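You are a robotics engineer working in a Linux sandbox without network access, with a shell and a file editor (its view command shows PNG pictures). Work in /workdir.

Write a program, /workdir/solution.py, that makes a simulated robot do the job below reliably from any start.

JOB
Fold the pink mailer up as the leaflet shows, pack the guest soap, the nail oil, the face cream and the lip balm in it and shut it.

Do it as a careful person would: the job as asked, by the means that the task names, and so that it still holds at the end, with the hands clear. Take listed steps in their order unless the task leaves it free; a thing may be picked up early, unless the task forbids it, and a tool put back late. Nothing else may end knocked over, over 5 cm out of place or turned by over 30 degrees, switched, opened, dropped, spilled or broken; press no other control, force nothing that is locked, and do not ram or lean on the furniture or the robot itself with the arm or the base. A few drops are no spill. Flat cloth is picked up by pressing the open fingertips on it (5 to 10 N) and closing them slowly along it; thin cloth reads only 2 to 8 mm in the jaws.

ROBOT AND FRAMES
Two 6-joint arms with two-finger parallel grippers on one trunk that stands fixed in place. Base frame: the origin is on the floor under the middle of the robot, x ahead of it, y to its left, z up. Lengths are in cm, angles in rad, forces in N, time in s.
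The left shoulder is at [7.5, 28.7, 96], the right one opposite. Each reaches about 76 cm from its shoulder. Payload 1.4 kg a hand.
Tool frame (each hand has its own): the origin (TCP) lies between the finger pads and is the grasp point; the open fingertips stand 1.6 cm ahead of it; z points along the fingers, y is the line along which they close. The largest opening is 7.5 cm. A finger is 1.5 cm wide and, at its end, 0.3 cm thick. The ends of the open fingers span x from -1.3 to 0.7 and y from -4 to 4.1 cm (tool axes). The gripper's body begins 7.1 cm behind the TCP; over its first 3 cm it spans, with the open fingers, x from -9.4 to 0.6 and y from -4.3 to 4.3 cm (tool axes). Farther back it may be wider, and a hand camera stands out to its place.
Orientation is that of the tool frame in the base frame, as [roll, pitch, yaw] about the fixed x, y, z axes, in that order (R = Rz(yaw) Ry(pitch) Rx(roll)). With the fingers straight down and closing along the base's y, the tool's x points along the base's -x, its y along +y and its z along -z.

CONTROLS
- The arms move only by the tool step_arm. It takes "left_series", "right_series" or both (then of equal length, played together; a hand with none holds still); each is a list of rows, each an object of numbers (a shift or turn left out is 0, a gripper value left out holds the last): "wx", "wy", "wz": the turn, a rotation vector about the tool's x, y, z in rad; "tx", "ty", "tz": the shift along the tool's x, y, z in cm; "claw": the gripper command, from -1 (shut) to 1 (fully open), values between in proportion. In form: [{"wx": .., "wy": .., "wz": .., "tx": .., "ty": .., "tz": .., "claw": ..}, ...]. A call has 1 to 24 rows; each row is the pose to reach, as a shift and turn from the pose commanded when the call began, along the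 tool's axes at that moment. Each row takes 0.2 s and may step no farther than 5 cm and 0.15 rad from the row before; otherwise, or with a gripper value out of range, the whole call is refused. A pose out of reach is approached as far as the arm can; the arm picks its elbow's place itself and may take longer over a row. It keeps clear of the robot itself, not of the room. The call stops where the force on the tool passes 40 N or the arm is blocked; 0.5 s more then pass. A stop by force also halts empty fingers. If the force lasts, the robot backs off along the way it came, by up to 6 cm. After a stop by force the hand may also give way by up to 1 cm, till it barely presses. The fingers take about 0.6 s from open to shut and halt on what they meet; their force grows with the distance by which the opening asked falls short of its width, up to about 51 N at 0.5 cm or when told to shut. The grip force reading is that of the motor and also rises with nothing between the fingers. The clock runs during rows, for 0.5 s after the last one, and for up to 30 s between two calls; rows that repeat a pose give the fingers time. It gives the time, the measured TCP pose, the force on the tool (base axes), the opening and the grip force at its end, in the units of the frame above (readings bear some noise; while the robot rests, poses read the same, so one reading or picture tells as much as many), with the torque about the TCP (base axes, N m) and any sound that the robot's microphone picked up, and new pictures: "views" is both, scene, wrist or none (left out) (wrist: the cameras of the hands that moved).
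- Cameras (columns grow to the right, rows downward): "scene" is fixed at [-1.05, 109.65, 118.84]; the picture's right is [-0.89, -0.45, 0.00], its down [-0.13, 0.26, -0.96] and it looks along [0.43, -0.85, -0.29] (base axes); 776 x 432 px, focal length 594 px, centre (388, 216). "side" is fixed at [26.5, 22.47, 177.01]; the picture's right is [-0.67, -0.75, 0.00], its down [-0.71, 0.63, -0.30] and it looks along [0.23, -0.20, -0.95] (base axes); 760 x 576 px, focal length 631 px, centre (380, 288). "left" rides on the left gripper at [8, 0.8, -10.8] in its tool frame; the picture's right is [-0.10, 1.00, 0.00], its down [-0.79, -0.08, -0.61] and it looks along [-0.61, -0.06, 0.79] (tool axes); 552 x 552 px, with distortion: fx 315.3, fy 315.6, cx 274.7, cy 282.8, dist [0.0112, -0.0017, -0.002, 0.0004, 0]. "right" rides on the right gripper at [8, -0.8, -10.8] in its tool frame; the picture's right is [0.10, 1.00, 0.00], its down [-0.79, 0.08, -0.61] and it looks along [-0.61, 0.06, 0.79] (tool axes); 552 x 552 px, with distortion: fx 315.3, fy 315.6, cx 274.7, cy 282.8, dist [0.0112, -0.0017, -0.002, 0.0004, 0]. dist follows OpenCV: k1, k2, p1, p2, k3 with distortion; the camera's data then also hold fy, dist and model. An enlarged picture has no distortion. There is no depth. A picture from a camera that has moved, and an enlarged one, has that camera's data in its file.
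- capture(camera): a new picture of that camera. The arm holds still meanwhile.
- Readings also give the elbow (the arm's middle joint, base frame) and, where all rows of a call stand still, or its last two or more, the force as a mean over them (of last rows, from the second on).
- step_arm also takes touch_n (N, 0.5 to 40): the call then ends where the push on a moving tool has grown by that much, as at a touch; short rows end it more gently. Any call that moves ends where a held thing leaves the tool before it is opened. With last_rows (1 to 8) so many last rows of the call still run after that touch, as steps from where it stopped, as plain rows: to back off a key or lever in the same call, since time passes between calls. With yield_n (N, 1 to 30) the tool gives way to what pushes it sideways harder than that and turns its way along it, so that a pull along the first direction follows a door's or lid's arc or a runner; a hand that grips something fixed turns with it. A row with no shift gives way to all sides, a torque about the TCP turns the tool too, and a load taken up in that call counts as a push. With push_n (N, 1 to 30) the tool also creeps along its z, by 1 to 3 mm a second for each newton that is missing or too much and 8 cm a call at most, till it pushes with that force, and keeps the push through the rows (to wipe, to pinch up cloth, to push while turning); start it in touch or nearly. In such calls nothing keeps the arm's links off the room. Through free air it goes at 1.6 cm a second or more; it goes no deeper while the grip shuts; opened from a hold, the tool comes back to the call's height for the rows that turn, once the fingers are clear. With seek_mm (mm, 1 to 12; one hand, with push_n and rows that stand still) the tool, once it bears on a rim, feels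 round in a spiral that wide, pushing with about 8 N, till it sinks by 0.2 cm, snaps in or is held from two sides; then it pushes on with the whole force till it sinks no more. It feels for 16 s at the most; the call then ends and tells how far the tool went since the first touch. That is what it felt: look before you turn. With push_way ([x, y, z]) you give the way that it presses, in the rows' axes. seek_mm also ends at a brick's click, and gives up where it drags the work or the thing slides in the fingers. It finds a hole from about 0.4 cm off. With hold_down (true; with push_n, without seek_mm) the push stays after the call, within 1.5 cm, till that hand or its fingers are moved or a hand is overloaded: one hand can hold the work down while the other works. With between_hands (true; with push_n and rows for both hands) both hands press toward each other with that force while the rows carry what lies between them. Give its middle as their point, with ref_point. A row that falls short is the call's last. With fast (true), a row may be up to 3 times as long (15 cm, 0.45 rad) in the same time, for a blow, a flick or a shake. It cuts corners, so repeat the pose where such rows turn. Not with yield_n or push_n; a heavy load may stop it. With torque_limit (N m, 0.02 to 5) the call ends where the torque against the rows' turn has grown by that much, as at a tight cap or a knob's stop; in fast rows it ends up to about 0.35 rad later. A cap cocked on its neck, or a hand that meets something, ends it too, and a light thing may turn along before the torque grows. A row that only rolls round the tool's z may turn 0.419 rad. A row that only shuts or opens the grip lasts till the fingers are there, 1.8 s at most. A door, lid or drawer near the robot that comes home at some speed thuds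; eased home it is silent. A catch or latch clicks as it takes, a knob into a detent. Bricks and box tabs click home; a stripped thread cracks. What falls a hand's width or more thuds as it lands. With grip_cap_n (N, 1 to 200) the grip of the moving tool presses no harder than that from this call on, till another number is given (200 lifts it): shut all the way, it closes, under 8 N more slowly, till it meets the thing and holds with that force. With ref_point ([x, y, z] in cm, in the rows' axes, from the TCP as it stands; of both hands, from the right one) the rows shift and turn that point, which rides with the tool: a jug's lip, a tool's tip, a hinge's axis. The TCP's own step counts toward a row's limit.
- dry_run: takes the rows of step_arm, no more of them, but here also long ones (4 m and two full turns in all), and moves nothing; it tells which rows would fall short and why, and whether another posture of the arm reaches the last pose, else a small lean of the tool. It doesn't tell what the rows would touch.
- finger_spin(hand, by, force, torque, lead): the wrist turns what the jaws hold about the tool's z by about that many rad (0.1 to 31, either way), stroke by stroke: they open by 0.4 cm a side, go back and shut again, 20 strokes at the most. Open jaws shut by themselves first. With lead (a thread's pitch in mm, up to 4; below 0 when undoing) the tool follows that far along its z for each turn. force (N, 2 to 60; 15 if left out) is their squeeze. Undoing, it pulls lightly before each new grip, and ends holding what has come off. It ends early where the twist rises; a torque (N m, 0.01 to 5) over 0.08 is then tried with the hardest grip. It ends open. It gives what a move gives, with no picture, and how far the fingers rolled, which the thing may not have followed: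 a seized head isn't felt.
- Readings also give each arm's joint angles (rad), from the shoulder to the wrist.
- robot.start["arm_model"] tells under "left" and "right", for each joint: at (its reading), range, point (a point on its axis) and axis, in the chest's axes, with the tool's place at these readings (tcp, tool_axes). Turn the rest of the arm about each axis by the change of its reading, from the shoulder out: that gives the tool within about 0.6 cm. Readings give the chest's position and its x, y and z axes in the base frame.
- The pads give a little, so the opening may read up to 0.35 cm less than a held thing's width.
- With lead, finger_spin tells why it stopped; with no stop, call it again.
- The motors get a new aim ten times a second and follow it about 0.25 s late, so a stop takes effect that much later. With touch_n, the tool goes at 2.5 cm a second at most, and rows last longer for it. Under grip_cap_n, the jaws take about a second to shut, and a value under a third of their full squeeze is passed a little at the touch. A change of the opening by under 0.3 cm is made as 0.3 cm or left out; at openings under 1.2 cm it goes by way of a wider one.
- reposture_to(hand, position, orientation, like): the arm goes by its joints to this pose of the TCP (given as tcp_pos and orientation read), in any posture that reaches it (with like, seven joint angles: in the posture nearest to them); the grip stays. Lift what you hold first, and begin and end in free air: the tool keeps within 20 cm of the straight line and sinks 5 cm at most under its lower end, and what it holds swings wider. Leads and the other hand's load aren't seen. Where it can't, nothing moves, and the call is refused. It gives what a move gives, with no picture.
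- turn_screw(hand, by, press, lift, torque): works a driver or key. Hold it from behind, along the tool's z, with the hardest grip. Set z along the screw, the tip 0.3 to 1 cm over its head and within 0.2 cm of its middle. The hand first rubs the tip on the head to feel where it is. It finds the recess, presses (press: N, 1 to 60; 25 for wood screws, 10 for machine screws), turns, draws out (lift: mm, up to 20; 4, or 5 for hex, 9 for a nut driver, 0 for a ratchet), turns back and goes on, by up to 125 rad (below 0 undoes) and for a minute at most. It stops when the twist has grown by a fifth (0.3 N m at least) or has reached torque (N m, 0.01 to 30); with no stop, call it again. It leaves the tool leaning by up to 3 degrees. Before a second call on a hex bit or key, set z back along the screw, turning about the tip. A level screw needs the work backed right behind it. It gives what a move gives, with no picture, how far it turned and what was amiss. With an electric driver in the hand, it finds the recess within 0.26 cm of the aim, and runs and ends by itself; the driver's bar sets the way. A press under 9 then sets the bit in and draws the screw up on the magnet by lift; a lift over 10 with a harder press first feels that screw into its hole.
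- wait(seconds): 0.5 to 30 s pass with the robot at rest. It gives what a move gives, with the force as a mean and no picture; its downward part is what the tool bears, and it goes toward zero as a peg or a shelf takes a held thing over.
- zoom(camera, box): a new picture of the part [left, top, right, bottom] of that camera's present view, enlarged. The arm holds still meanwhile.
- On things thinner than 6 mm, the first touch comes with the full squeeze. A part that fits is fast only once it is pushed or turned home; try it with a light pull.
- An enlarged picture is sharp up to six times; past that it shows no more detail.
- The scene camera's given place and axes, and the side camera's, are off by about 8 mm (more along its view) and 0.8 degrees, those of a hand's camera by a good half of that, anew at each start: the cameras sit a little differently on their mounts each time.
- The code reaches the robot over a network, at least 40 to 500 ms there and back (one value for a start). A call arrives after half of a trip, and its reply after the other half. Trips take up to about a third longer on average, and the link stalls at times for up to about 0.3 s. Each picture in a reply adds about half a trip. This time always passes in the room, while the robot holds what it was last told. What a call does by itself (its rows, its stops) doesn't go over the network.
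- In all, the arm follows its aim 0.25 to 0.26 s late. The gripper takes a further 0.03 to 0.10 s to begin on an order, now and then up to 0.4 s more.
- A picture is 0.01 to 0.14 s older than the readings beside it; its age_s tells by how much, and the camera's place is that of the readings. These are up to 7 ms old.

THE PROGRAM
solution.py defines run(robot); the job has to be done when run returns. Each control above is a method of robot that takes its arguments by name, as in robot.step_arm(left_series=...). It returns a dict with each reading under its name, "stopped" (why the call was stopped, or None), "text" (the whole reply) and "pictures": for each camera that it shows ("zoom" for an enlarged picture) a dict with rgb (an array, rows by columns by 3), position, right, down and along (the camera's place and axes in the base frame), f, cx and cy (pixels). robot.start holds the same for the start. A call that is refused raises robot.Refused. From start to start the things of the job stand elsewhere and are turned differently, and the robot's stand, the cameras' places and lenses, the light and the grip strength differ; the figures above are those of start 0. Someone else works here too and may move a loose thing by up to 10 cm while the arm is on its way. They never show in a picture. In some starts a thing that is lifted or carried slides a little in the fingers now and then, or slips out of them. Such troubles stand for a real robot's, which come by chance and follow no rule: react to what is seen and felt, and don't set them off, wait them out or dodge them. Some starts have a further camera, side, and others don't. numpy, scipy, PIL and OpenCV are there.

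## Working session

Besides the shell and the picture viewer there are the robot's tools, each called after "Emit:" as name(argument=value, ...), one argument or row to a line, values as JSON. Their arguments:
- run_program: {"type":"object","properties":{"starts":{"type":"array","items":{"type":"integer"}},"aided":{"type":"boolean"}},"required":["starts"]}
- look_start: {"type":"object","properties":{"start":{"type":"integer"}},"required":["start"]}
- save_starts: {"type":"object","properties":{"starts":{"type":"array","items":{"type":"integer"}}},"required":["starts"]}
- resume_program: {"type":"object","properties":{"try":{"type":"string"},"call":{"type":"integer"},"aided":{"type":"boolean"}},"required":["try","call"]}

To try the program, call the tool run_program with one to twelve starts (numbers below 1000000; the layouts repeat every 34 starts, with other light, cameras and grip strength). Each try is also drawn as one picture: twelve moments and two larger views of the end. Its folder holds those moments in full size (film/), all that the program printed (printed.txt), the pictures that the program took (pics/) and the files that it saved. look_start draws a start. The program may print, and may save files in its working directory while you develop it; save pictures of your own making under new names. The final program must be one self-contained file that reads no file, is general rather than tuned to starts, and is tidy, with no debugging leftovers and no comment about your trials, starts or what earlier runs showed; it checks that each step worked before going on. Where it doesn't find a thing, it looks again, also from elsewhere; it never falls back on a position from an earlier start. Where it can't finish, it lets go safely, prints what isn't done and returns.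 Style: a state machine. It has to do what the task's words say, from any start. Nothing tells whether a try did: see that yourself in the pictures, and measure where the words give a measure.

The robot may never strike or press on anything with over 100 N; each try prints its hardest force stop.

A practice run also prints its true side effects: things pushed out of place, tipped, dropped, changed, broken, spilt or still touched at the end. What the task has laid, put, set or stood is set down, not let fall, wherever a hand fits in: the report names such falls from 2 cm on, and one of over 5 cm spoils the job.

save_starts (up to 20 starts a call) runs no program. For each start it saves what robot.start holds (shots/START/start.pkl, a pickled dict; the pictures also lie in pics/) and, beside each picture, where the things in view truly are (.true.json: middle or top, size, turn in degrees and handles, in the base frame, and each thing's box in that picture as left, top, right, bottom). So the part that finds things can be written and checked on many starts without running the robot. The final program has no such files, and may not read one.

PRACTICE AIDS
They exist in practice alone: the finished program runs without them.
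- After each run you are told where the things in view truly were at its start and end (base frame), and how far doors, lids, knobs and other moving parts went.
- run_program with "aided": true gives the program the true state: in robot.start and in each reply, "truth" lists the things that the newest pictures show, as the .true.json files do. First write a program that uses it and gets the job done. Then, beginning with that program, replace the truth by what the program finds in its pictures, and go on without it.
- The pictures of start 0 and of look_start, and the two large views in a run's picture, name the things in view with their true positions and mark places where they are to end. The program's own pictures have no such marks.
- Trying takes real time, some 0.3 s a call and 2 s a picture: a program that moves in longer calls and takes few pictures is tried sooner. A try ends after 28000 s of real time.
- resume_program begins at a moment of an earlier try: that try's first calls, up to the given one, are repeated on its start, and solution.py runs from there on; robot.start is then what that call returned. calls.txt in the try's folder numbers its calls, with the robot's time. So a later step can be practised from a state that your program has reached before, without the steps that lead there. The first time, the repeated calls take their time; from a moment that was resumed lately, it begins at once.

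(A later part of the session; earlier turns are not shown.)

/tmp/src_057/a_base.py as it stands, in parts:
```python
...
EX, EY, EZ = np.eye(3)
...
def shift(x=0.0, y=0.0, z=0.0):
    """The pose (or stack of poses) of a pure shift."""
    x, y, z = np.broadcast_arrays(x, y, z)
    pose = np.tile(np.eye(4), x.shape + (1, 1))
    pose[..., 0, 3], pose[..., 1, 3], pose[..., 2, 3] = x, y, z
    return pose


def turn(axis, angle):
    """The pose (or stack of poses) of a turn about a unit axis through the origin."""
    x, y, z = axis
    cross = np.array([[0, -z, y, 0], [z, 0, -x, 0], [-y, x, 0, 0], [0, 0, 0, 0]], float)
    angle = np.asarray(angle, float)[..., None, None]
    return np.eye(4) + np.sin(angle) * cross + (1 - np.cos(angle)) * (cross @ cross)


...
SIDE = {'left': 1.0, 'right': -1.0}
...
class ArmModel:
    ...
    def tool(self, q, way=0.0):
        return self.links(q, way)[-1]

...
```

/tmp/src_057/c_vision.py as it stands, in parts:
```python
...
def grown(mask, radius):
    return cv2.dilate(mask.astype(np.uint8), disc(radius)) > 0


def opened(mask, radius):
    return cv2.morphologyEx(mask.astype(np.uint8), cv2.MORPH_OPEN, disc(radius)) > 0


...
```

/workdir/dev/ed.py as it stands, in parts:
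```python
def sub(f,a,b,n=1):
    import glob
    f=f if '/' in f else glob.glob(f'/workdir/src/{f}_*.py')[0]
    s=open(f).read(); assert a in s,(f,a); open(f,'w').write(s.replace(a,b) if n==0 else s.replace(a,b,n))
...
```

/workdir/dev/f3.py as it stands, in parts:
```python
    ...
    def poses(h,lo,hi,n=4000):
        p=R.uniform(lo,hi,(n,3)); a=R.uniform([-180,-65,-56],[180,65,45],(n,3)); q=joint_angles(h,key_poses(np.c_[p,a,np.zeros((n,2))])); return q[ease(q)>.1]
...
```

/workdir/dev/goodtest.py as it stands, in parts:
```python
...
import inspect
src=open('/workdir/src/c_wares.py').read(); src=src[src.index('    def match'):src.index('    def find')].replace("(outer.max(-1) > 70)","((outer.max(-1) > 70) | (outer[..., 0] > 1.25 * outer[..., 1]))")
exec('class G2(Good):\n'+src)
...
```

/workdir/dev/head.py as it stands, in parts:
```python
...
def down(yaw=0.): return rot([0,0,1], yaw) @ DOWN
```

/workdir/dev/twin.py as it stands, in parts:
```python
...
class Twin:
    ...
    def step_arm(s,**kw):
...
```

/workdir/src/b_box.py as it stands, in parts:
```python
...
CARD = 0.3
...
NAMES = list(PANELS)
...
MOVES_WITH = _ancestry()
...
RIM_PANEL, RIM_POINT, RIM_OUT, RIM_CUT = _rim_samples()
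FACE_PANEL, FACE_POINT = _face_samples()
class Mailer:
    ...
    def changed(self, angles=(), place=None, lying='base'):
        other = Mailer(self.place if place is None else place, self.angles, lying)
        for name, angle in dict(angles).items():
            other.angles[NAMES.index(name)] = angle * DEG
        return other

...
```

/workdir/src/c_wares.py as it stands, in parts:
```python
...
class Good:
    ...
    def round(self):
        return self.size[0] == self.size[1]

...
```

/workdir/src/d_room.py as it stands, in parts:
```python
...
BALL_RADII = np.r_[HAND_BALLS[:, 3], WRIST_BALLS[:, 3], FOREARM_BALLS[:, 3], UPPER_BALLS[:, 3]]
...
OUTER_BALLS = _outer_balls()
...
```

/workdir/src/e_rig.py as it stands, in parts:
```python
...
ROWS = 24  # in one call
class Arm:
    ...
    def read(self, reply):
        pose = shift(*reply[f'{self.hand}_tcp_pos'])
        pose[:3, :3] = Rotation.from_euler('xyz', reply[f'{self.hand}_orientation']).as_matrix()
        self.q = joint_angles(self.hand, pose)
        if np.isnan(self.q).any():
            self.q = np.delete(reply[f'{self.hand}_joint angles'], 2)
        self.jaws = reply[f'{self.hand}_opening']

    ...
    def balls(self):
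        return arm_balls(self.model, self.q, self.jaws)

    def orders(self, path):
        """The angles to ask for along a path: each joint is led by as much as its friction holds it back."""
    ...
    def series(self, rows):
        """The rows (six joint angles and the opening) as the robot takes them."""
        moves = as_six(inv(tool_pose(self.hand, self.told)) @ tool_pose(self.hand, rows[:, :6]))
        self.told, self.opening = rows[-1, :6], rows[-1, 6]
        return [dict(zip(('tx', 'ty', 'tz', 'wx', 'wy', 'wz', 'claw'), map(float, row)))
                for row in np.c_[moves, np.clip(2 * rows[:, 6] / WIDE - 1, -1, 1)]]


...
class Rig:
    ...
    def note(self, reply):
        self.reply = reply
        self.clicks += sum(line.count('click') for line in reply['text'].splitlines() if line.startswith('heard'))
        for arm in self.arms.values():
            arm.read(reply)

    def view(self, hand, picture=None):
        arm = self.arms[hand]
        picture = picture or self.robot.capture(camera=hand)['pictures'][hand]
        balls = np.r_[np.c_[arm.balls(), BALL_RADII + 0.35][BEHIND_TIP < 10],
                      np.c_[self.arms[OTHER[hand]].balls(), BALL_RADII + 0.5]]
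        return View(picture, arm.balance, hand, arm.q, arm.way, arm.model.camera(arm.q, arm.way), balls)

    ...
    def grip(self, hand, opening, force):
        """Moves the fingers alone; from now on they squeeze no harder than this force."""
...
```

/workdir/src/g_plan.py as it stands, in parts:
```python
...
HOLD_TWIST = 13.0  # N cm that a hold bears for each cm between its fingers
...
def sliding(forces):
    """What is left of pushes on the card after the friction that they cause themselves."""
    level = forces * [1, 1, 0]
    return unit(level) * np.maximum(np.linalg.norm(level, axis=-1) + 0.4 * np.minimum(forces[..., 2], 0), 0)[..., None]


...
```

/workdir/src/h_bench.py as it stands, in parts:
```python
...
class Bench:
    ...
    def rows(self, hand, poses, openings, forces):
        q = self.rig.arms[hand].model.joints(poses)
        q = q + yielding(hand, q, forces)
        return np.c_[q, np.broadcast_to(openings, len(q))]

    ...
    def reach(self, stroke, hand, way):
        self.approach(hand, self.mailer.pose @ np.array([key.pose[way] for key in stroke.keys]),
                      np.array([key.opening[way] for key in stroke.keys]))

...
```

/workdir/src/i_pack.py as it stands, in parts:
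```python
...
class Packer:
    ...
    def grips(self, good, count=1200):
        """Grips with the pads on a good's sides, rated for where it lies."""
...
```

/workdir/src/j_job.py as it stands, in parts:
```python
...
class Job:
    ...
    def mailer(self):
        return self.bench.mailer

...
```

```bash
cd /workdir; cat src/[a-j]_*.py > /tmp/final.py && python - <<'E'
import ast,re,collections
s=open('/tmp/final.py').read(); t=ast.parse(s)
words=collections.Counter(n.id for n in ast.walk(t) if isinstance(n,ast.Name) and isinstance(n.ctx,ast.Load))+collections.Counter(n.attr for n in ast.walk(t) if isinstance(n,ast.Attribute) and isinstance(n.ctx,ast.Load))
defs=[n.name for n in ast.walk(t) if isinstance(n,(ast.FunctionDef,ast.ClassDef))]+[n.id for n in ast.walk(t) if isinstance(n,ast.Name) and isinstance(n.ctx,ast.Store)]+[n.attr for n in ast.walk(t) if isinstance(n,ast.Attribute) and isinstance(n.ctx,ast.Store)]+[(a.asname or a.name) for n in ast.walk(t) if isinstance(n,(ast.Import,ast.ImportFrom)) for a in n.names]
print('unused',sorted({d for d in defs if not words[d] and not d.startswith('__')}))
for f in ast.walk(t):
    if isinstance(f,ast.FunctionDef):
        loads={n.id for n in ast.walk(f) if isinstance(n,ast.Name) and isinstance(n.ctx,ast.Load)}
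        u=[a.arg for a in f.args.args if a.arg not in loads and a.arg!='self']+sorted({n.id for n in ast.walk(f) if isinstance(n,ast.Name) and isinstance(n.ctx,ast.Store)}-loads-{'_'})
        if u: print(f.name,u)
L=s.splitlines(); print(len(L),'lines; >120:',sum(len(l)>120 for l in L),'>140:',sum(len(l)>140 for l in L),'max',max(map(len,L)))
print([l.strip() for l in L if '#' in l and '-----' not in l]); print(re.findall(r'.*(?:print|open)\(.*',s))
E
cat src/a_base.py | sed -n 1,210p
```

```text
unused ['_', 'aimed_pose', 'misfit']
2654 lines; >120: 87 >140: 9 max 165
['JOINT_STIFFNESS = np.array([6600, 6600, 7050, 1030, 1030, 850])  # N cm for each rad', "UNREAD_GIVE = 0.06  # the share of a joint's give that its motor does not see", 'BROKEN = 23  # degrees at which a wall rests once its crease has given way', 'YIELD = np.array([0.8, 1.1, 0])  # N cm at which each cm of a crease along u or v gives way', 'GLARE = 190  # the brightness from which on a glossy top loses its tint', 'ROWS = 24  # in one call', "self.inset = -np.inf  # how far from the table's edge the mailer should stand", 'HOLD_TWIST = 13.0  # N cm that a hold bears for each cm between its fingers', 'MOST_GIVE = 21.5  # an arm that is told to go farther than this beyond what it presses on counts as blocked', 'GENTLY, FIRMLY = 8.0, 200.0  # N in a grip', 'RELEASE = 1.0  # how far the fingers open to let go', 'PATIENCE = 25  # how often a state may be entered']
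["        print('The mailer is folded, packed and shut.')", '        print(f\'Stopped at {state.__name__} ({trouble}): {"; ".join(undone)}.\')']
"""Folds the pink mailer, packs the four things in it and shuts it.

Lengths are in cm. A pose is a 4x4 matrix. The mailer's own frame has its origin in the middle
of its base, u from the front wall to the back wall, v to the left and z up from the table.
"""
import collections
import contextlib
import dataclasses
import functools
import itertools
import re

import cv2
import numpy as np
from scipy import ndimage
from scipy.spatial import ConvexHull
from scipy.spatial.distance import cdist
from scipy.spatial.transform import Rotation

# ---------------------------------------------------------------- geometry

EX, EY, EZ = np.eye(3)
DEG = np.pi / 180
TABLE = 74.0


def shift(x=0.0, y=0.0, z=0.0):
    """The pose (or stack of poses) of a pure shift."""
    x, y, z = np.broadcast_arrays(x, y, z)
    pose = np.tile(np.eye(4), x.shape + (1, 1))
    pose[..., 0, 3], pose[..., 1, 3], pose[..., 2, 3] = x, y, z
    return pose


def turn(axis, angle):
    """The pose (or stack of poses) of a turn about a unit axis through the origin."""
    x, y, z = axis
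    cross = np.array([[0, -z, y, 0], [z, 0, -x, 0], [-y, x, 0, 0], [0, 0, 0, 0]], float)
    angle = np.asarray(angle, float)[..., None, None]
    return np.eye(4) + np.sin(angle) * cross + (1 - np.cos(angle)) * (cross @ cross)


def nudge(six):
    """The pose of a shift and a rotation vector."""
    pose = shift(*six[:3])
    pose[:3, :3] = Rotation.from_rotvec(six[3:]).as_matrix()
    return pose


def as_six(pose):
    """The shift and rotation vector of a pose (or stack of poses)."""
    return np.concatenate([pose[..., :3, 3], Rotation.from_matrix(pose[..., :3, :3]).as_rotvec()], -1)


def apply(pose, points):
    return points @ np.swapaxes(pose[..., :3, :3], -1, -2) + pose[..., None, :3, 3]


def unit(vectors):
    return vectors / (np.linalg.norm(vectors, axis=-1, keepdims=True) + 1e-12)


def capped(vector, length):
    return unit(vector) * min(np.linalg.norm(vector), length)


def wrap(angle):
    return (angle + np.pi) % (2 * np.pi) - np.pi


def on_table(place):
    """The pose of a place (x, y, yaw) on the table."""
    place = np.asarray(place, float)
    return shift(place[..., 0], place[..., 1], TABLE) @ turn(EZ, place[..., 2])


inv = np.linalg.inv
DOWN = turn(EY, np.pi)


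class Trouble(Exception):
    """A step could not be carried out."""


# ---------------------------------------------------------------- the arms

SIDE = {'left': 1.0, 'right': -1.0}
OTHER = {'left': 'right', 'right': 'left'}
JOINT_LOW = np.array([-2.583, -1.536, 0.42, -1.536, 0.2, -2.059])
JOINT_HIGH = np.array([3.019, 2.059, 2.75, 1.536, 2.94, 2.059])
JOINT_STIFFNESS = np.array([6600, 6600, 7050, 1030, 1030, 850])  # N cm for each rad
UNREAD_GIVE = 0.06  # the share of a joint's give that its motor does not see
UPPER_ARM, FOREARM, FOREARM_RISE, WRIST_LINK = 26.4, 24.5, 6.0, 7.4
WRIST_TO_TCP = np.array([4.4, 0.0, 16.63])
TIP = 1.6
WIDE = 7.5


def link_poses(hand, q):
    """The poses of the six links at joint angles q; the last is the tool's."""
    s = SIDE[hand]
    q = np.moveaxis(np.asarray(q, float), -1, 0)
    steps = (shift(6, 30 * s, 96) @ turn(EZ, -s * q[0]),
             shift(2) @ turn(EY, q[1]),
             shift(z=UPPER_ARM) @ turn(EY, q[2] - np.pi / 2),
             shift(FOREARM, 0, FOREARM_RISE) @ turn(EY, q[3] - np.pi / 2),
             shift(z=-WRIST_LINK) @ turn(EX, s * (q[4] - np.pi / 2)),
             turn(EZ, s * q[5]) @ DOWN @ shift(*WRIST_TO_TCP))
    return list(itertools.accumulate(steps, np.matmul))


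def tool_pose(hand, q):
    return link_poses(hand, q)[-1]


def tip_of(pose):
    return pose[..., :3, 3] + TIP * pose[..., :3, 2]


def joint_angles(hand, pose):
    """Inverse kinematics; NaN where the pose is too far away."""
    s = SIDE[hand]
    wrist = (pose @ shift(*-WRIST_TO_TCP))[..., :3, 3] - [6, 30 * s, 96]
    bearing = np.arctan2(wrist[..., 1], wrist[..., 0])
    m = turn(EZ, -bearing) @ pose @ DOWN
    pitch = np.arctan2(m[..., 0, 2], m[..., 2, 2])
    lean = -np.arcsin(np.clip(m[..., 1, 2], -1, 1))
    roll = np.arctan2(m[..., 1, 0], m[..., 1, 1])
    out = np.hypot(wrist[..., 0], wrist[..., 1]) - 2 + WRIST_LINK * np.sin(pitch)
    up = wrist[..., 2] + WRIST_LINK * np.cos(pitch)
    span, fore = np.hypot(out, up), np.hypot(FOREARM, FOREARM_RISE)
    with np.errstate(invalid='ignore'):
        shoulder = np.arctan2(out, up) - np.arccos((UPPER_ARM**2 + span**2 - fore**2) / (2 * UPPER_ARM * span))
        elbow = np.arccos((span**2 - UPPER_ARM**2 - fore**2) / (2 * UPPER_ARM * fore))
    elbow = elbow + np.arctan2(FOREARM_RISE, FOREARM)
    return np.stack([-s * bearing, shoulder, elbow, pitch - shoulder - elbow + np.pi, s * lean + np.pi / 2, s * roll], -1)


def joint_room(q):
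    """How far (rad) the joints are from their nearest limit."""
    return np.nan_to_num(np.minimum(q - JOINT_LOW, JOINT_HIGH - q), nan=-9.0).min(-1)


def ease(q, elbow=0.85):
    """Like joint_room, but a stretched arm, which is less exact, counts as a limit too."""
    return np.fmin(joint_room(q), q[..., 2] - elbow)


def gravity_torques(hand, q):
    """The torques (N m) that the arm's weight puts on its joints."""
    links = link_poses(hand, q)
    at = [link[..., :3, 3] for link in links]
    masses = ((1, (at[1] + at[2]) / 2, 1.24), (2, (at[2] + at[3]) / 2, 0.85), (3, (at[3] + at[4]) / 2, 0.46),
              (4, at[4], 0.35), (4, at[4] + 6 * links[5][..., :3, 2], 0.7))
    torques = np.zeros(np.shape(q))
    for j in range(1, 5):
        axis = links[j][..., :3, 1] if j < 4 else SIDE[hand] * links[j][..., :3, 0]
        lever = sum(mass * (middle - at[j]) for link, middle, mass in masses if link >= j)
        torques[..., j] = 0.0981 * (lever[..., 0] * axis[..., 1] - lever[..., 1] * axis[..., 0])
    return torques


def yielding(hand, q, force):
    """How far the soft joints give when the fingertips push with a force (N)."""
    links, s = link_poses(hand, q), SIDE[hand]
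    axes = np.stack([link[..., :3, :3] @ axis for link, axis in zip(links, (-s * EZ, EY, EY, EY, s * EX, -s * EZ))], -2)
    pivots = np.stack([link[..., :3, 3] for link in links[:5] + links[4:5]], -2)
    moves = np.cross(axes, apply(links[5], TIP * EZ[None]) - pivots)
    return (moves * np.asarray(force)[..., None, :]).sum(-1) / JOINT_STIFFNESS


class ArmModel:
    """Where a tool and its camera truly are, given the motors' angles."""

    OFFSET, SAG, PLAY, BACKLASH, FOOT, MOUNT = (slice(k, k + 6) for k in range(0, 36, 6))
    USUAL = np.r_[np.zeros(6), np.array([0, .05, .05, .35, .35, 0, 0, .05, 0, .1, .22, 0,
                                         -.17, -.04, 0, -.04, -.07, -.03]) * DEG, 0, 0, 0, 0, -DEG, 0, np.zeros(6)]
    SPREAD = np.r_[np.array([.4, .7, .7, 2.5, 2, 2, .001, .04, .05, .15, .15, .001, .001, .05, .03, .1, .1, .001,
                             .08, .04, .03, .05, .06, .06]) * DEG,
                   1, .4, .8, .6 * DEG, .6 * DEG, .3 * DEG, .6, .6, .6, .4 * DEG, .4 * DEG, .5 * DEG]

    def __init__(self, hand, camera_mount):
        self.hand = hand
        self.camera_mount = camera_mount
        self.errors = self.USUAL.copy()

    def _foot(self, errors):
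        foot = shift(6, 30 * SIDE[self.hand], 90)
        return foot @ nudge(errors[self.FOOT]) @ inv(foot)

    def _bend(self, q, errors):
        load = gravity_torques(self.hand, q)
        return errors[self.OFFSET] + errors[self.SAG] * load + errors[self.PLAY] * np.tanh(load / 0.1)

    def links(self, q, way=0.0, errors=None):
        errors = self.errors if errors is None else errors
        foot = self._foot(errors)
        return [foot @ link for link in link_poses(self.hand, q + self._bend(q, errors) + errors[self.BACKLASH] * way)]

    def tool(self, q, way=0.0):
        return self.links(q, way)[-1]

    def camera(self, q, way=0.0, errors=None):
        errors = self.errors if errors is None else errors
        return self.links(q, way, errors)[-1] @ self.camera_mount @ nudge(errors[self.MOUNT])

    def joints(self, pose):
        """The motor angles that bring the tool to a true pose."""
        true = joint_angles(self.hand, inv(self._foot(self.errors)) @ pose)
        return true - self._bend(true - self.errors[self.OFFSET], self.errors)
```

```bash
cd /workdir && cp -r src /workdir/dev/src_bak073 && cat > dev/wrap.py <<'E'
import tokenize,io,glob,ast
W=120
def once(s,skip):
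    L=s.split('\n'); toks=list(tokenize.generate_tokens(io.StringIO(s).readline)); stack=[]; cands={}; infs=0
    for i,t in enumerate(toks):
        r=t.start[0]
        if tokenize.tok_name[t.type]=='FSTRING_START': infs+=1
        if tokenize.tok_name[t.type]=='FSTRING_END': infs-=1
        if len(L[r-1] if r<=len(L) else '')>W and stack and not infs and toks[i-1].end[0]==r:
            kind=0 if t.string=='for' else 1 if t.string=='if' else 2 if toks[i-1].string==',' else 4 if t.string in('+','-','&','|','and','or','@') and L[r-1][t.start[1]-1]==' ' and L[r-1][t.end[1]]==' ' else None
            if kind==2 and stack[-1][1]: kind=None
            if kind is not None:
                a,b=L[r-1][:t.start[1]].rstrip(),' '*stack[-1][0]+L[r-1][t.start[1]:]
                if len(a)<=W and len(b)<=W: cands.setdefault(r,[]).append((len(stack)*10+kind-len(a)/200,a,b,len(stack),stack[-1][0]))
        if t.type==tokenize.OP and t.string in '([{' and not infs: stack.append([t.end[1],False])
        elif t.type==tokenize.OP and t.string in ')]}' and not infs: stack.pop()
        elif stack and t.string in('for','lambda'): stack[-1][1]=True
        elif stack and t.string in('in',':'): stack[-1][1]=False
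    for r in sorted(cands,reverse=True):
        _,a,b,d,col=min(cands[r])
        if col<=62 and d<=2: L[r-1:r]=[a,b]
    return '\n'.join(L)
for f in sorted(glob.glob('src/*.py')):
    s=open(f).read(); n=once(s,()); assert ast.dump(ast.parse(s))==ast.dump(ast.parse(n)); open(f,'w').write(n)
    for i,l in enumerate(n.split('\n'),1):
        if len(l)>W: print(f[4:9],i,l)
E
python dev/wrap.py; grep -n "aimed_pose" -B1 -A3 src/e_rig.py; grep -n "misfit" src/*.py dev/*.py | cut -c1-160
```

```text
c_vis 179         by_crease = (moment @ axes.T - pull @ np.cross(axes, pivots).T) * (1.0 * MOVES_WITH[self.panel] - MOVES_WITH[NAMES.index(mailer.lying)])
c_vis 271     """Fits the mailer to the views. Loose creases may be at any angle; others, unless fixed, change on good evidence."""
c_war 33         return np.linalg.norm(level, axis=-1) - self.size[0] / 2 if self.round else (level - np.array(self.size[:2]) / 2).max(-1)
c_war 58         """The pose within a radius at which the view shows the good best, and its match; `foot` gives the ground's height."""
d_roo 52     balls, others, radii = balls[..., OUTER_BALLS, :], others[..., OUTER_BALLS, :].reshape(-1, 3), BALL_RADII[OUTER_BALLS]
d_roo 124         self.free |= grown(self.free, 4) & (self.depth >= 0) & (self.depth < 5) & ~grown(opened((wood > 0.5) & (self.depth > 3), 2), 2)
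e_rig 124         self.note(self.robot.step_arm(**{f'{hand}_series': self.arms[hand].series(rows[1:ROWS + 1]) for hand, rows in orders.items()}))
e_rig 244         """Which of the points each camera shows, above the fingers or between them, and past these shapes of the mailer."""
e_rig 253         """Turns a hand's camera on a target, from the pose that rates best or else from a steep one with a wide view."""
f_str 209     """The fingertip slides over the table up to the front edge and lifts it, squeezing hard, till the back crease gives a little."""
f_str 492     """While one hand holds the side that it has rolled, the other one rights the back wall and rolls the second side."""
f_str 501     """The pad of the inner finger presses the top of a side down; the outer finger stands that side up if it has sprung open."""
f_str 557     """The fingers straddle the tuck's crease and lead the tuck in behind the front wall; the rear one presses the lid home.
g_pla 122                     strain = np.abs(np.cross(levers, sliding(self.forces[row]))[..., 2]).max(1) / (HOLD_TWIST * np.maximum(openings, 2))
h_ben 19         """What a hand has to keep clear of: the mailer as it should be now and, unless that cannot be, as it was last seen."""
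h_ben 24         """Brings a hand's camera to see the mailer, and above all its loose panels, from another side than earlier ones."""
h_ben 79         """Moves a hand along poses at which it pushes with these forces; a hand that holds the card braces against them."""
h_ben 160                 self.mailer, legs, last_lead = key.shape.changed(place=self.mailer.place, lying=key.shape.lying), [], lead
h_ben 237         """Ways for shut fingertips to ride on flat card or the box's sides along a path: their scores, points, poses and balls."""
h_ben 239         points = rig.random.permutation(FACE_POINT[cdist(FACE_POINT, RIM_POINT[RIM_CUT]).min(1) > 2])[:count] + CARD * EZ
h_ben 245         pitch = rig.random.uniform(-25, 5, (len(points), 1)) - np.clip(np.hypot(tips[..., 1] - 30 * SIDE[hand], tips[..., 0] - 6).max(1, keepdims=True) - 44, 0, 8)
i_pac 22     """The cartons are set down across the middle of the box, the jars at its ends. Each way has its spot and its grip."""
i_pac 38     poses = shift(u[fits], v[fits], CARD + 1.7 * tilt) @ turn(EY, -tilt) @ turn(EZ, yaws[fits]) @ grips.poses[stroke.grips]
i_pac 138         """Lowers what a hand holds along some poses, lets go of it and rises along others; tells whether it was still there."""
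j_job 57     """The state machine. Each state returns the next one if its work is seen to be done, and else does a piece of it."""
j_job 82         """Puts a panel right that would be in the way of rolling these sides, twice at the most; tells whether there was one."""
j_job 103         """Tells whether a rolled side has been pressed home, and else works on it; it is pinched anew if its tabs have not clicked."""
41-    @property
42:    def aimed_pose(self):
43-        return self.model.tool(self.aim)
44-
45-    def balls(self):
src/c_vision.py:320:        self.misfit, self.spots, self.places, errors = best
dev/f1.py:16:        print(' ',ok,round(cal.misfit),pp(cal.places[-1]),'track',(arm.pose-arm.aimed_pose)[:3,3])
dev/f1.py:31:        rig.travel('left',q[np.argmax(unit(c-t)[:,2]+c[:,2]/100-.1*np.abs(q-rig.arms['left'].aim).max(1))],margin=3); print('survey',cal.add(rig.vi
dev/x.py:103:    log('SURVEY',s.rig.robot.n,'true',p and pp(p[0]),p and pp(p[-1]),'est',pp(m.place),'misfit',round(s.calibration.misfit),'views',len(s.calibrati
dev/x_old.py:17:        log(' ',hand,ok,round(cal.misfit),pp(cal.places[-1]),'track',(arm.pose-arm.aimed_pose)[:3,3])
```

```bash
cd /workdir && sed -n 174,182p src/c_vision.py; sed -n 312,326p src/c_vision.py; sed -n 236,247p src/h_bench.py; sed -n 1,104p src/e_rig.py
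```

```text
        """How the edges move in the picture with the mailer's place, its creases and the camera's pose."""
        pull = self.across * self.scale[:, None]
        moment = np.cross(self.point, pull)
        axes = np.einsum('nij,nj->ni', self.frames[:, :3, :3], CREASE_AXIS)
        pivots = apply(self.frames, CREASE_AT[:, None])[:, 0]
        by_crease = (moment @ axes.T - pull @ np.cross(axes, pivots).T) * (1.0 * MOVES_WITH[self.panel] - MOVES_WITH[NAMES.index(mailer.lying)])
        by_place = np.c_[pull[:, :2], np.cross(self.point - mailer.pose[:3, 3], pull)[:, 2]]
        by_camera = -np.c_[pull @ view.pose[:3, :3], np.cross(self.point - view.pose[:3, 3], pull) @ view.pose[:3, :3]]
        return np.c_[by_place, by_crease], by_camera
        self.poses.append(located[0])
        self.weights.append(inv(np.linalg.cholesky(scatter)))
        self.spots.append(self.spots[-1] + moved if self.spots else 0)
        best = self._fit(np.array(self.spots))
        if best[0] > 60 + 12 * len(self.views):
            order = np.arange(len(self.spots))
            splits = [self._fit(self.spots + (order >= k)) for k in order[1:] if self.spots[k] == self.spots[k - 1]]
            best = min([best] + [fit for fit in splits if fit[0] < 0.6 * best[0]], key=lambda fit: fit[0])
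        self.misfit, self.spots, self.places, errors = best
        for model, found in zip(self.models.values(), errors):
            model.errors = found
        for seen in self.views:
            seen.pose = self.models[seen.hand].camera(seen.q, seen.way)
        return True

    def _draggers(self, hand, path, count=300):
        """Ways for shut fingertips to ride on flat card or the box's sides along a path: their scores, points, poses and balls."""
        rig, model = self.rig, self.rig.arms[hand].model
        points = rig.random.permutation(FACE_POINT[cdist(FACE_POINT, RIM_POINT[RIM_CUT]).min(1) > 2])[:count] + CARD * EZ
        if self.fixed:
            points = spot(rig.random.uniform(-4, 4, count), rig.random.choice([-9, 9], count), 6.1)
        points = points[self.mailer.distance(apply(self.mailer.pose, points)) < 0.3]
        tips = np.swapaxes(apply(on_table(path), points), 0, 1)
        bearing = np.arctan2(tips[..., 1] - 30 * SIDE[hand], tips[..., 0] - 6) / DEG
        pitch = rig.random.uniform(-25, 5, (len(points), 1)) - np.clip(np.hypot(tips[..., 1] - 30 * SIDE[hand], tips[..., 0] - 6).max(1, keepdims=True) - 44, 0, 8)
        poses = hand_pose(tips.reshape(-1, 3), bearing.ravel(), 0,
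                          np.broadcast_to(pitch, bearing.shape).ravel()).reshape(*bearing.shape, 4, 4)


# ---------------------------------------------------------------- moving

ROWS = 24  # in one call


class Arm:
    """One arm's model, what it was last told, and points around the thing that it carries (in the tool frame)."""

    def __init__(self, hand, start):
        self.hand = hand
        self.read(start)
        picture = start['pictures'][hand]
        camera = shift(*picture['position'])
        camera[:3, :3] = Rotation.from_matrix(np.array([picture[k] for k in ('right', 'down', 'along')]).T).as_matrix()
        self.model = ArmModel(hand, inv(tool_pose(hand, self.q)) @ camera)
        self.balance = WhiteBalance()
        self.lags = [np.array([0.25, 0.84, 0.49, 0.55, 0.46, 0.44]) * DEG]
        self.opening, self.load = self.jaws, None
        self.forget_aim()

    def read(self, reply):
        pose = shift(*reply[f'{self.hand}_tcp_pos'])
        pose[:3, :3] = Rotation.from_euler('xyz', reply[f'{self.hand}_orientation']).as_matrix()
        self.q = joint_angles(self.hand, pose)
        if np.isnan(self.q).any():
            self.q = np.delete(reply[f'{self.hand}_joint angles'], 2)
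        self.jaws = reply[f'{self.hand}_opening']

    def forget_aim(self):
        self.aim, self.told, self.way, self.adrift = self.q, self.q, np.zeros(6), True

    @property
    def pose(self):
        return self.model.tool(self.q, self.way)

    def loaded_pose(self, force):
        return self.model.tool(self.q - UNREAD_GIVE * yielding(self.hand, self.q, force), self.way)

    @property
    def aimed_pose(self):
        return self.model.tool(self.aim)

    def balls(self):
        return arm_balls(self.model, self.q, self.jaws)

    def orders(self, path):
        """The angles to ask for along a path: each joint is led by as much as its friction holds it back."""
        lead = np.median(self.lags, 0) - self.model.errors[ArmModel.BACKLASH]
        orders = []
        for q in path:
            self.way = np.where(np.abs(q - self.aim) > 2e-4, np.sign(q - self.aim), self.way)
            self.aim = q
            orders.append(np.clip(q + lead * self.way, JOINT_LOW + 0.01, JOINT_HIGH - 0.01))
        return np.array(orders)

    def series(self, rows):
        """The rows (six joint angles and the opening) as the robot takes them."""
        moves = as_six(inv(tool_pose(self.hand, self.told)) @ tool_pose(self.hand, rows[:, :6]))
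        self.told, self.opening = rows[-1, :6], rows[-1, 6]
        return [dict(zip(('tx', 'ty', 'tz', 'wx', 'wy', 'wz', 'claw'), map(float, row)))
                for row in np.c_[moves, np.clip(2 * rows[:, 6] / WIDE - 1, -1, 1)]]


def strides(poses):
    """The shift and the turn from each pose to the next."""
    six = as_six(inv(poses[:-1]) @ poses[1:])
    return np.linalg.norm(six[:, :3], axis=1), np.linalg.norm(six[:, 3:], axis=1)


def subdivided(rows, counts):
    """The rows after the first, with each step cut into so many equal ones."""
    return np.concatenate([np.linspace(a, b, int(n) + 1)[1:] for a, b, n in zip(rows[:-1], rows[1:], counts)])


class Rig:
    """Moves the arms along true poses and takes views."""

    def __init__(self, robot):
        self.robot = robot
        self.arms = {hand: Arm(hand, robot.start) for hand in SIDE}
        self.room = Room()
        self.random = np.random.default_rng(0)
        self.reply = robot.start
        self.clicks = 0

    def note(self, reply):
        self.reply = reply
        self.clicks += sum(line.count('click') for line in reply['text'].splitlines() if line.startswith('heard'))
        for arm in self.arms.values():
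            arm.read(reply)

    def view(self, hand, picture=None):
        arm = self.arms[hand]
        picture = picture or self.robot.capture(camera=hand)['pictures'][hand]
        balls = np.r_[np.c_[arm.balls(), BALL_RADII + 0.35][BEHIND_TIP < 10],
                      np.c_[self.arms[OTHER[hand]].balls(), BALL_RADII + 0.5]]
        return View(picture, arm.balance, hand, arm.q, arm.way, arm.model.camera(arm.q, arm.way), balls)

    def wait(self, seconds):
        self.note(self.robot.wait(seconds=float(seconds)))

    def play(self, paths):
```

```bash
cd /workdir && grep -n "\.view(.*,.*)" src/*.py | grep -v "view(hand),\|view(hand) for" ; python - <<'E'
exec(open('dev/ed.py').read())
V,C='/workdir/src/c_vision.py','/workdir/src/c_wares.py'
sub('e','''    @property
    def aimed_pose(self):
        return self.model.tool(self.aim)

''','')
sub('e',"def view(self, hand, picture=None):","def view(self, hand):")
sub('e',"picture = picture or self.robot.capture","picture = self.robot.capture")
sub(V,"self.misfit, self.spots","_, self.spots")
sub('/workdir/dev/x.py',"'misfit',round(s.calibration.misfit),","")
sub(V,"        by_crease = (moment @ axes.T - pull @ np.cross(axes, pivots).T) * (1.0 * MOVES_WITH[self.panel] - MOVES_WITH[NAMES.index(mailer.lying)])",
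"        moved = 1.0 * MOVES_WITH[self.panel] - MOVES_WITH[NAMES.index(mailer.lying)]\n        by_crease = (moment @ axes.T - pull @ np.cross(axes, pivots).T) * moved")
sub(V,"Fits the mailer to the views. Loose creases may be at any angle; others, unless fixed, change on good evidence.","Fits the mailer to the views. Loose creases may be at any angle; others, unless fixed, need good evidence.")
sub(C,"        return np.linalg.norm(level, axis=-1) - self.size[0] / 2 if self.round else (level - np.array(self.size[:2]) / 2).max(-1)",
"        if self.round:\n            return np.linalg.norm(level, axis=-1) - self.size[0] / 2\n        return (level - np.array(self.size[:2]) / 2).max(-1)")
sub(C,"The pose within a radius at which the view shows the good best, and its match; `foot` gives the ground's height.","The good's best pose within a radius, and its match; `foot` gives the height of the ground.")
sub('d',"    balls, others, radii = balls[..., OUTER_BALLS, :], others[..., OUTER_BALLS, :].reshape(-1, 3), BALL_RADII[OUTER_BALLS]",
"    balls, others = balls[..., OUTER_BALLS, :], others[..., OUTER_BALLS, :].reshape(-1, 3)\n    radii = BALL_RADII[OUTER_BALLS]")
sub('d',"        self.free |= grown(self.free, 4) & (self.depth >= 0) & (self.depth < 5) & ~grown(opened((wood > 0.5) & (self.depth > 3), 2), 2)",
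"        border = grown(self.free, 4) & (self.depth >= 0) & (self.depth < 5)\n        self.free |= border & ~grown(opened((wood > 0.5) & (self.depth > 3), 2), 2)")
sub('e',"        self.note(self.robot.step_arm(**{f'{hand}_series': self.arms[hand].series(rows[1:ROWS + 1]) for hand, rows in orders.items()}))",
"        series = {f'{hand}_series': self.arms[hand].series(rows[1:ROWS + 1]) for hand, rows in orders.items()}\n        self.note(self.robot.step_arm(**series))")
sub('e',"Which of the points each camera shows, above the fingers or between them, and past these shapes of the mailer.","Which of the points each camera shows, past its fingers and these shapes of the mailer.")
sub('e',"Turns a hand's camera on a target, from the pose that rates best or else from a steep one with a wide view.","Turns a hand's camera on a target, from the pose that rates best.")
sub('f',"The fingertip slides over the table up to the front edge and lifts it, squeezing hard, till the back crease gives a little.","The fingertip slides up to the front edge and lifts it, squeezing hard, till the back crease gives a little.")
sub('f',"While one hand holds the side that it has rolled, the other one rights the back wall and rolls the second side.","While one hand holds the side it has rolled, the other one rights the back wall and rolls the second side.")
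sub('f',"The pad of the inner finger presses the top of a side down; the outer finger stands that side up if it has sprung open.","The inner finger presses the top of a side down; the outer one stands that side up if it has sprung open.")
sub('f',"The fingers straddle the tuck's crease and lead the tuck in behind the front wall; the rear one presses the lid home.","The fingers straddle the tuck's crease and lead the tuck in behind the front wall; the rear one presses it down.")
sub('g',"                    strain = np.abs(np.cross(levers, sliding(self.forces[row]))[..., 2]).max(1) / (HOLD_TWIST * np.maximum(openings, 2))",
"                    twists = np.abs(np.cross(levers, sliding(self.forces[row]))[..., 2]).max(1)\n                    strain = twists / (HOLD_TWIST * np.maximum(openings, 2))")
sub('h',"What a hand has to keep clear of: the mailer as it should be now and, unless that cannot be, as it was last seen.","What a hand keeps clear of: the mailer as it should be and, unless that cannot be, as it was last seen.")
sub('h',"Brings a hand's camera to see the mailer, and above all its loose panels, from another side than earlier ones.","Brings a hand's camera to see the mailer, and above all its loose panels, from a new side.")
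sub('h',"Moves a hand along poses at which it pushes with these forces; a hand that holds the card braces against them.","Moves a hand along poses at which it pushes with these forces; a holding hand braces against them.")
sub('h',"                self.mailer, legs, last_lead = key.shape.changed(place=self.mailer.place, lying=key.shape.lying), [], lead",
"                self.mailer = key.shape.changed(place=self.mailer.place, lying=key.shape.lying)\n                legs, last_lead = [], lead")
sub('h',"Ways for shut fingertips to ride on flat card or the box's sides along a path: their scores, points, poses and balls.","Ways for shut fingertips to ride on the mailer along a path: their scores, points, poses and balls.")
sub('h',"        points = rig.random.permutation(FACE_POINT[cdist(FACE_POINT, RIM_POINT[RIM_CUT]).min(1) > 2])[:count] + CARD * EZ",
"        inner = FACE_POINT[cdist(FACE_POINT, RIM_POINT[RIM_CUT]).min(1) > 2]\n        points = rig.random.permutation(inner)[:count] + CARD * EZ")
sub('h',"        pitch = rig.random.uniform(-25, 5, (len(points), 1)) - np.clip(np.hypot(tips[..., 1] - 30 * SIDE[hand], tips[..., 0] - 6).max(1, keepdims=True) - 44, 0, 8)",
"        reach = np.hypot(tips[..., 1] - 30 * SIDE[hand], tips[..., 0] - 6).max(1, keepdims=True)\n        pitch = rig.random.uniform(-25, 5, reach.shape) - np.clip(reach - 44, 0, 8)")
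sub('i',"The cartons are set down across the middle of the box, the jars at its ends. Each way has its spot and its grip.","The cartons are set down across the middle of the box, the jars at its ends. Each way has a spot and a grip.")
sub('i',"    poses = shift(u[fits], v[fits], CARD + 1.7 * tilt) @ turn(EY, -tilt) @ turn(EZ, yaws[fits]) @ grips.poses[stroke.grips]",
"    tilted = shift(u[fits], v[fits], CARD + 1.7 * tilt) @ turn(EY, -tilt) @ turn(EZ, yaws[fits])\n    poses = tilted @ grips.poses[stroke.grips]")
sub('i',"Lowers what a hand holds along some poses, lets go of it and rises along others; tells whether it was still there.","Lowers what a hand holds, lets go of it and rises; tells whether it was still in the hand.")
sub('j',"The state machine. Each state returns the next one if its work is seen to be done, and else does a piece of it.","The state machine. A state returns the next one if its work is seen to be done, and else does a piece of it.")
sub('j',"Puts a panel right that would be in the way of rolling these sides, twice at the most; tells whether there was one.","Tells whether a panel is in the way of rolling these sides, and puts it right, twice at the most.")
sub('j',"Tells whether a rolled side has been pressed home, and else works on it; it is pinched anew if its tabs have not clicked.","Tells whether a rolled side is home, and else presses it, or pinches it if its tabs have not clicked.")
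E
python dev/wrap.py; diff -r dev/src_bak073 src | grep "^>" | awk 'length($0)<200' | grep -B1 "^> \{22,\}" | head -150
```

```text
>         lens = np.array([[self.focal, 0, self.centre[0]], [0, picture.get('fy', self.focal), self.centre[1]],
>                          [0, 0, 1]])
>         rgb = cv2.undistort(np.ascontiguousarray(picture['rgb']), lens, np.array(picture.get('dist', np.zeros(5))),
>                             None, plain)
--
>         platform = np.hypot(np.maximum(x - self.body_front, 0),
>                             np.maximum(z - 90, 0)) + np.select([BEHIND_TIP > 30, BEHIND_TIP == 30], [99, 0.8])
>             patches, count = ndimage.label(opened((np.abs(red) < 0.09) & (np.abs(blue) < 0.11) & even & ~view.hidden,
>                                                   2))
--
>                 needed = np.minimum(margin,
>                                     np.minimum(end_gaps[0] + 0.3 * ticks, end_gaps[1] + 0.3 * ticks[::-1]) - 0.3)
>             sight = self.random.uniform(0.75 * far, far,
>                                         (1500, 1)) * unit(EZ - self.random.uniform(0.2, 0.48, (1500, 1)) * EY)
--
>         key = self.latest = dataclasses.replace(self.latest,
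>                                                 **{'dwell': 0.0, 'pinched': False, 'home': False, **changes})
>             alike = sum(np.exp(-2.5 * ((self.attitudes() - attitude)**2).sum((1, 2)))
>                         for used, attitude in attempts if used == hand)
--
>             squeeze = push * np.tan(np.maximum(slope - rise
>                                                + np.interp(angle, [60, 90, 125, 150], [-15, 15, 25, 15]) * DEG, 0))
--
>             stroke.move(now, 2, effort(start, now), squeeze=np.interp(now, [22, 35, 62], [5, 3, 0.5]),
>                         dwell=0.1 * (now == 62))
>         pose = hand_pose(spot(self.u, self.sign * tip.real, tip.imag), heading_of(self.sign * EY), lean, self.pitch,
>                          self.twist, finger * opening / 2)
--
>         for angles, tip, force in (((90, 80, 48), 5.3 + 3.5j, -1.5 - 2.5j), ((90, 85, 60), 5.7 + 2j, -3.5j),
>                                    ((90, 85, 68), 6.1 + 1.3j, -2j)):
--
>         opening = spread + (shape.by_crease('lid', v, 0)
>                             - tip) @ normal / (spot(np.cos(lean * DEG), 0, np.sin(lean * DEG)) @ normal)
--
>             np.stack([getattr(key, part)[self.ways] for key in stroke.keys], 1)
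>                                                   for part in ('pose', 'opening', 'force'))
>         return np.min([(key.shape.distance(balls[:, k]) - BALL_RADII[behind]).min(1) for k, key in enumerate(keys)],
>                       0) + 0.5
>         gaps = np.min([self.room_gaps(balls).min(1), self.room.body_gap(told).min(1),
>                        self.wrist_gaps(balls, place, self.stroke.keys)], 0)
--
>         rows = np.flatnonzero((room > 0.02)
>                               & (self.room.depth[grid_cells(poses[:, :3, 3])] > 1 + last.opening[ways] / 2))
--
>                 poses, openings = (getattr(self.hold.keys[self.hold.pause], part)[holds]
>                                    for part in ('pose', 'opening'))
--
>             return shown @ weights / weights.sum() - np.abs(unit(eyes - middle)[:, 2]
>                                                             - 0.83) - 1.5 * np.maximum(alike - 0.75, 0)
>                 guesses += [self.seen.changed({'back': back}, lying=lying) for back in (10, 22, 35)
>                             for lying in ('base', 'back')]
--
>             if hand != self.holder and min((shape.distance(arm.balls()) - BALL_RADII).min()
>                                            for shape in (self.mailer, self.seen)) < 1.5:
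>                 leads = np.linspace(last_lead, lead,
>                                     len(legs[0][0]) + 1)[np.minimum(np.arange(len(poses)) + 1, len(legs[0][0]))]
--
>         if np.linalg.norm([lag, lag + lead],
>                           axis=1).min() > 2.5 or (np.array([lag, lag + lead]) @ unit(force)).max() < -1.6:
>                 scores = worth([ease(q).min(1) / 0.2, gaps / 1.5,
>                                 1.5 - np.abs(np.diff(q, axis=1)).max((1, 2))]) + planner.merits
--
>         poses = hand_pose(tips.reshape(-1, 3), bearing.ravel(), 0,
>                           np.broadcast_to(pitch, bearing.shape).ravel()).reshape(*bearing.shape, 4, 4)
>         room = np.minimum(np.where(BEHIND_TIP < 6, 9, np.minimum(card, rig.room.gaps(balls))).min(-1),
>                           rig.room.body_gap(balls)).min(1)
>             q = self.rig.arms[hand].model.joints(np.r_[landing @ track[0], track, landing[::-1] @ track[-1],
>                                                        [shift(z=3.5) @ track[-1]]])
>             paths[hand] = np.c_[q + yielding(hand, q, np.r_[pressing, pull, pressing[::-1], [0 * EZ]]),
>                                 np.zeros(len(q))]
--
>             room = np.minimum(np.where(BEHIND_TIP < 9, balls[..., 2] - BALL_RADII - TABLE + 1,
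>                                        self.rig.room.gaps(balls) + 1).min(-1), self.rig.room.body_gap(balls))
--
>         self.rig.travel(hand, self.rig.arms[hand].model.joints(shift(z=5.5) @ pose @ grip), 0.0,
>                         self.bench.shapes(hand))
>         gaps = np.min([room.gaps(balls).min(-1) + 1, room.body_gap(balls), goods_gaps(things, balls, BALL_RADII)],
>                       0).min(1)
>         scores = worth([ease(q).min(1) / 0.3, gaps / 1.5, bare,
>                         goods_gaps(things, poses[:, None, :3, 3], 4) / 6]) + grips.merits[hand][best]
>             self.put_at(good, hand, grips.poses[best],
>                         poses[np.argmax(scores - np.linalg.norm(places[:, :2] - [44, -12], axis=1) / 40)])
--
>         """Tells whether a panel is in the way of rolling these sides, and puts it right, twice at the most."""
>                                         (wing, self.mailer[wing] > (16 if side == loose[-1] else 9),
>                                          (flattening_wing, side))):
```

```bash
cd /workdir && ls && wc -l src/*.py && diff -r dev/src_bak073 src | wc -l
```

```text
__pycache__
dev
lb.sh
lg.sh
mk.sh
pics
rs.sh
runs
shots
solution.py
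src
start0
tw.sh
   211 src/a_base.py
   169 src/b_box.py
   358 src/c_vision.py
    77 src/c_wares.py
   131 src/d_room.py
   261 src/e_rig.py
   602 src/f_strokes.py
   166 src/g_plan.py
   316 src/h_bench.py
   222 src/i_pack.py
   208 src/j_job.py
  2721 total
437
```

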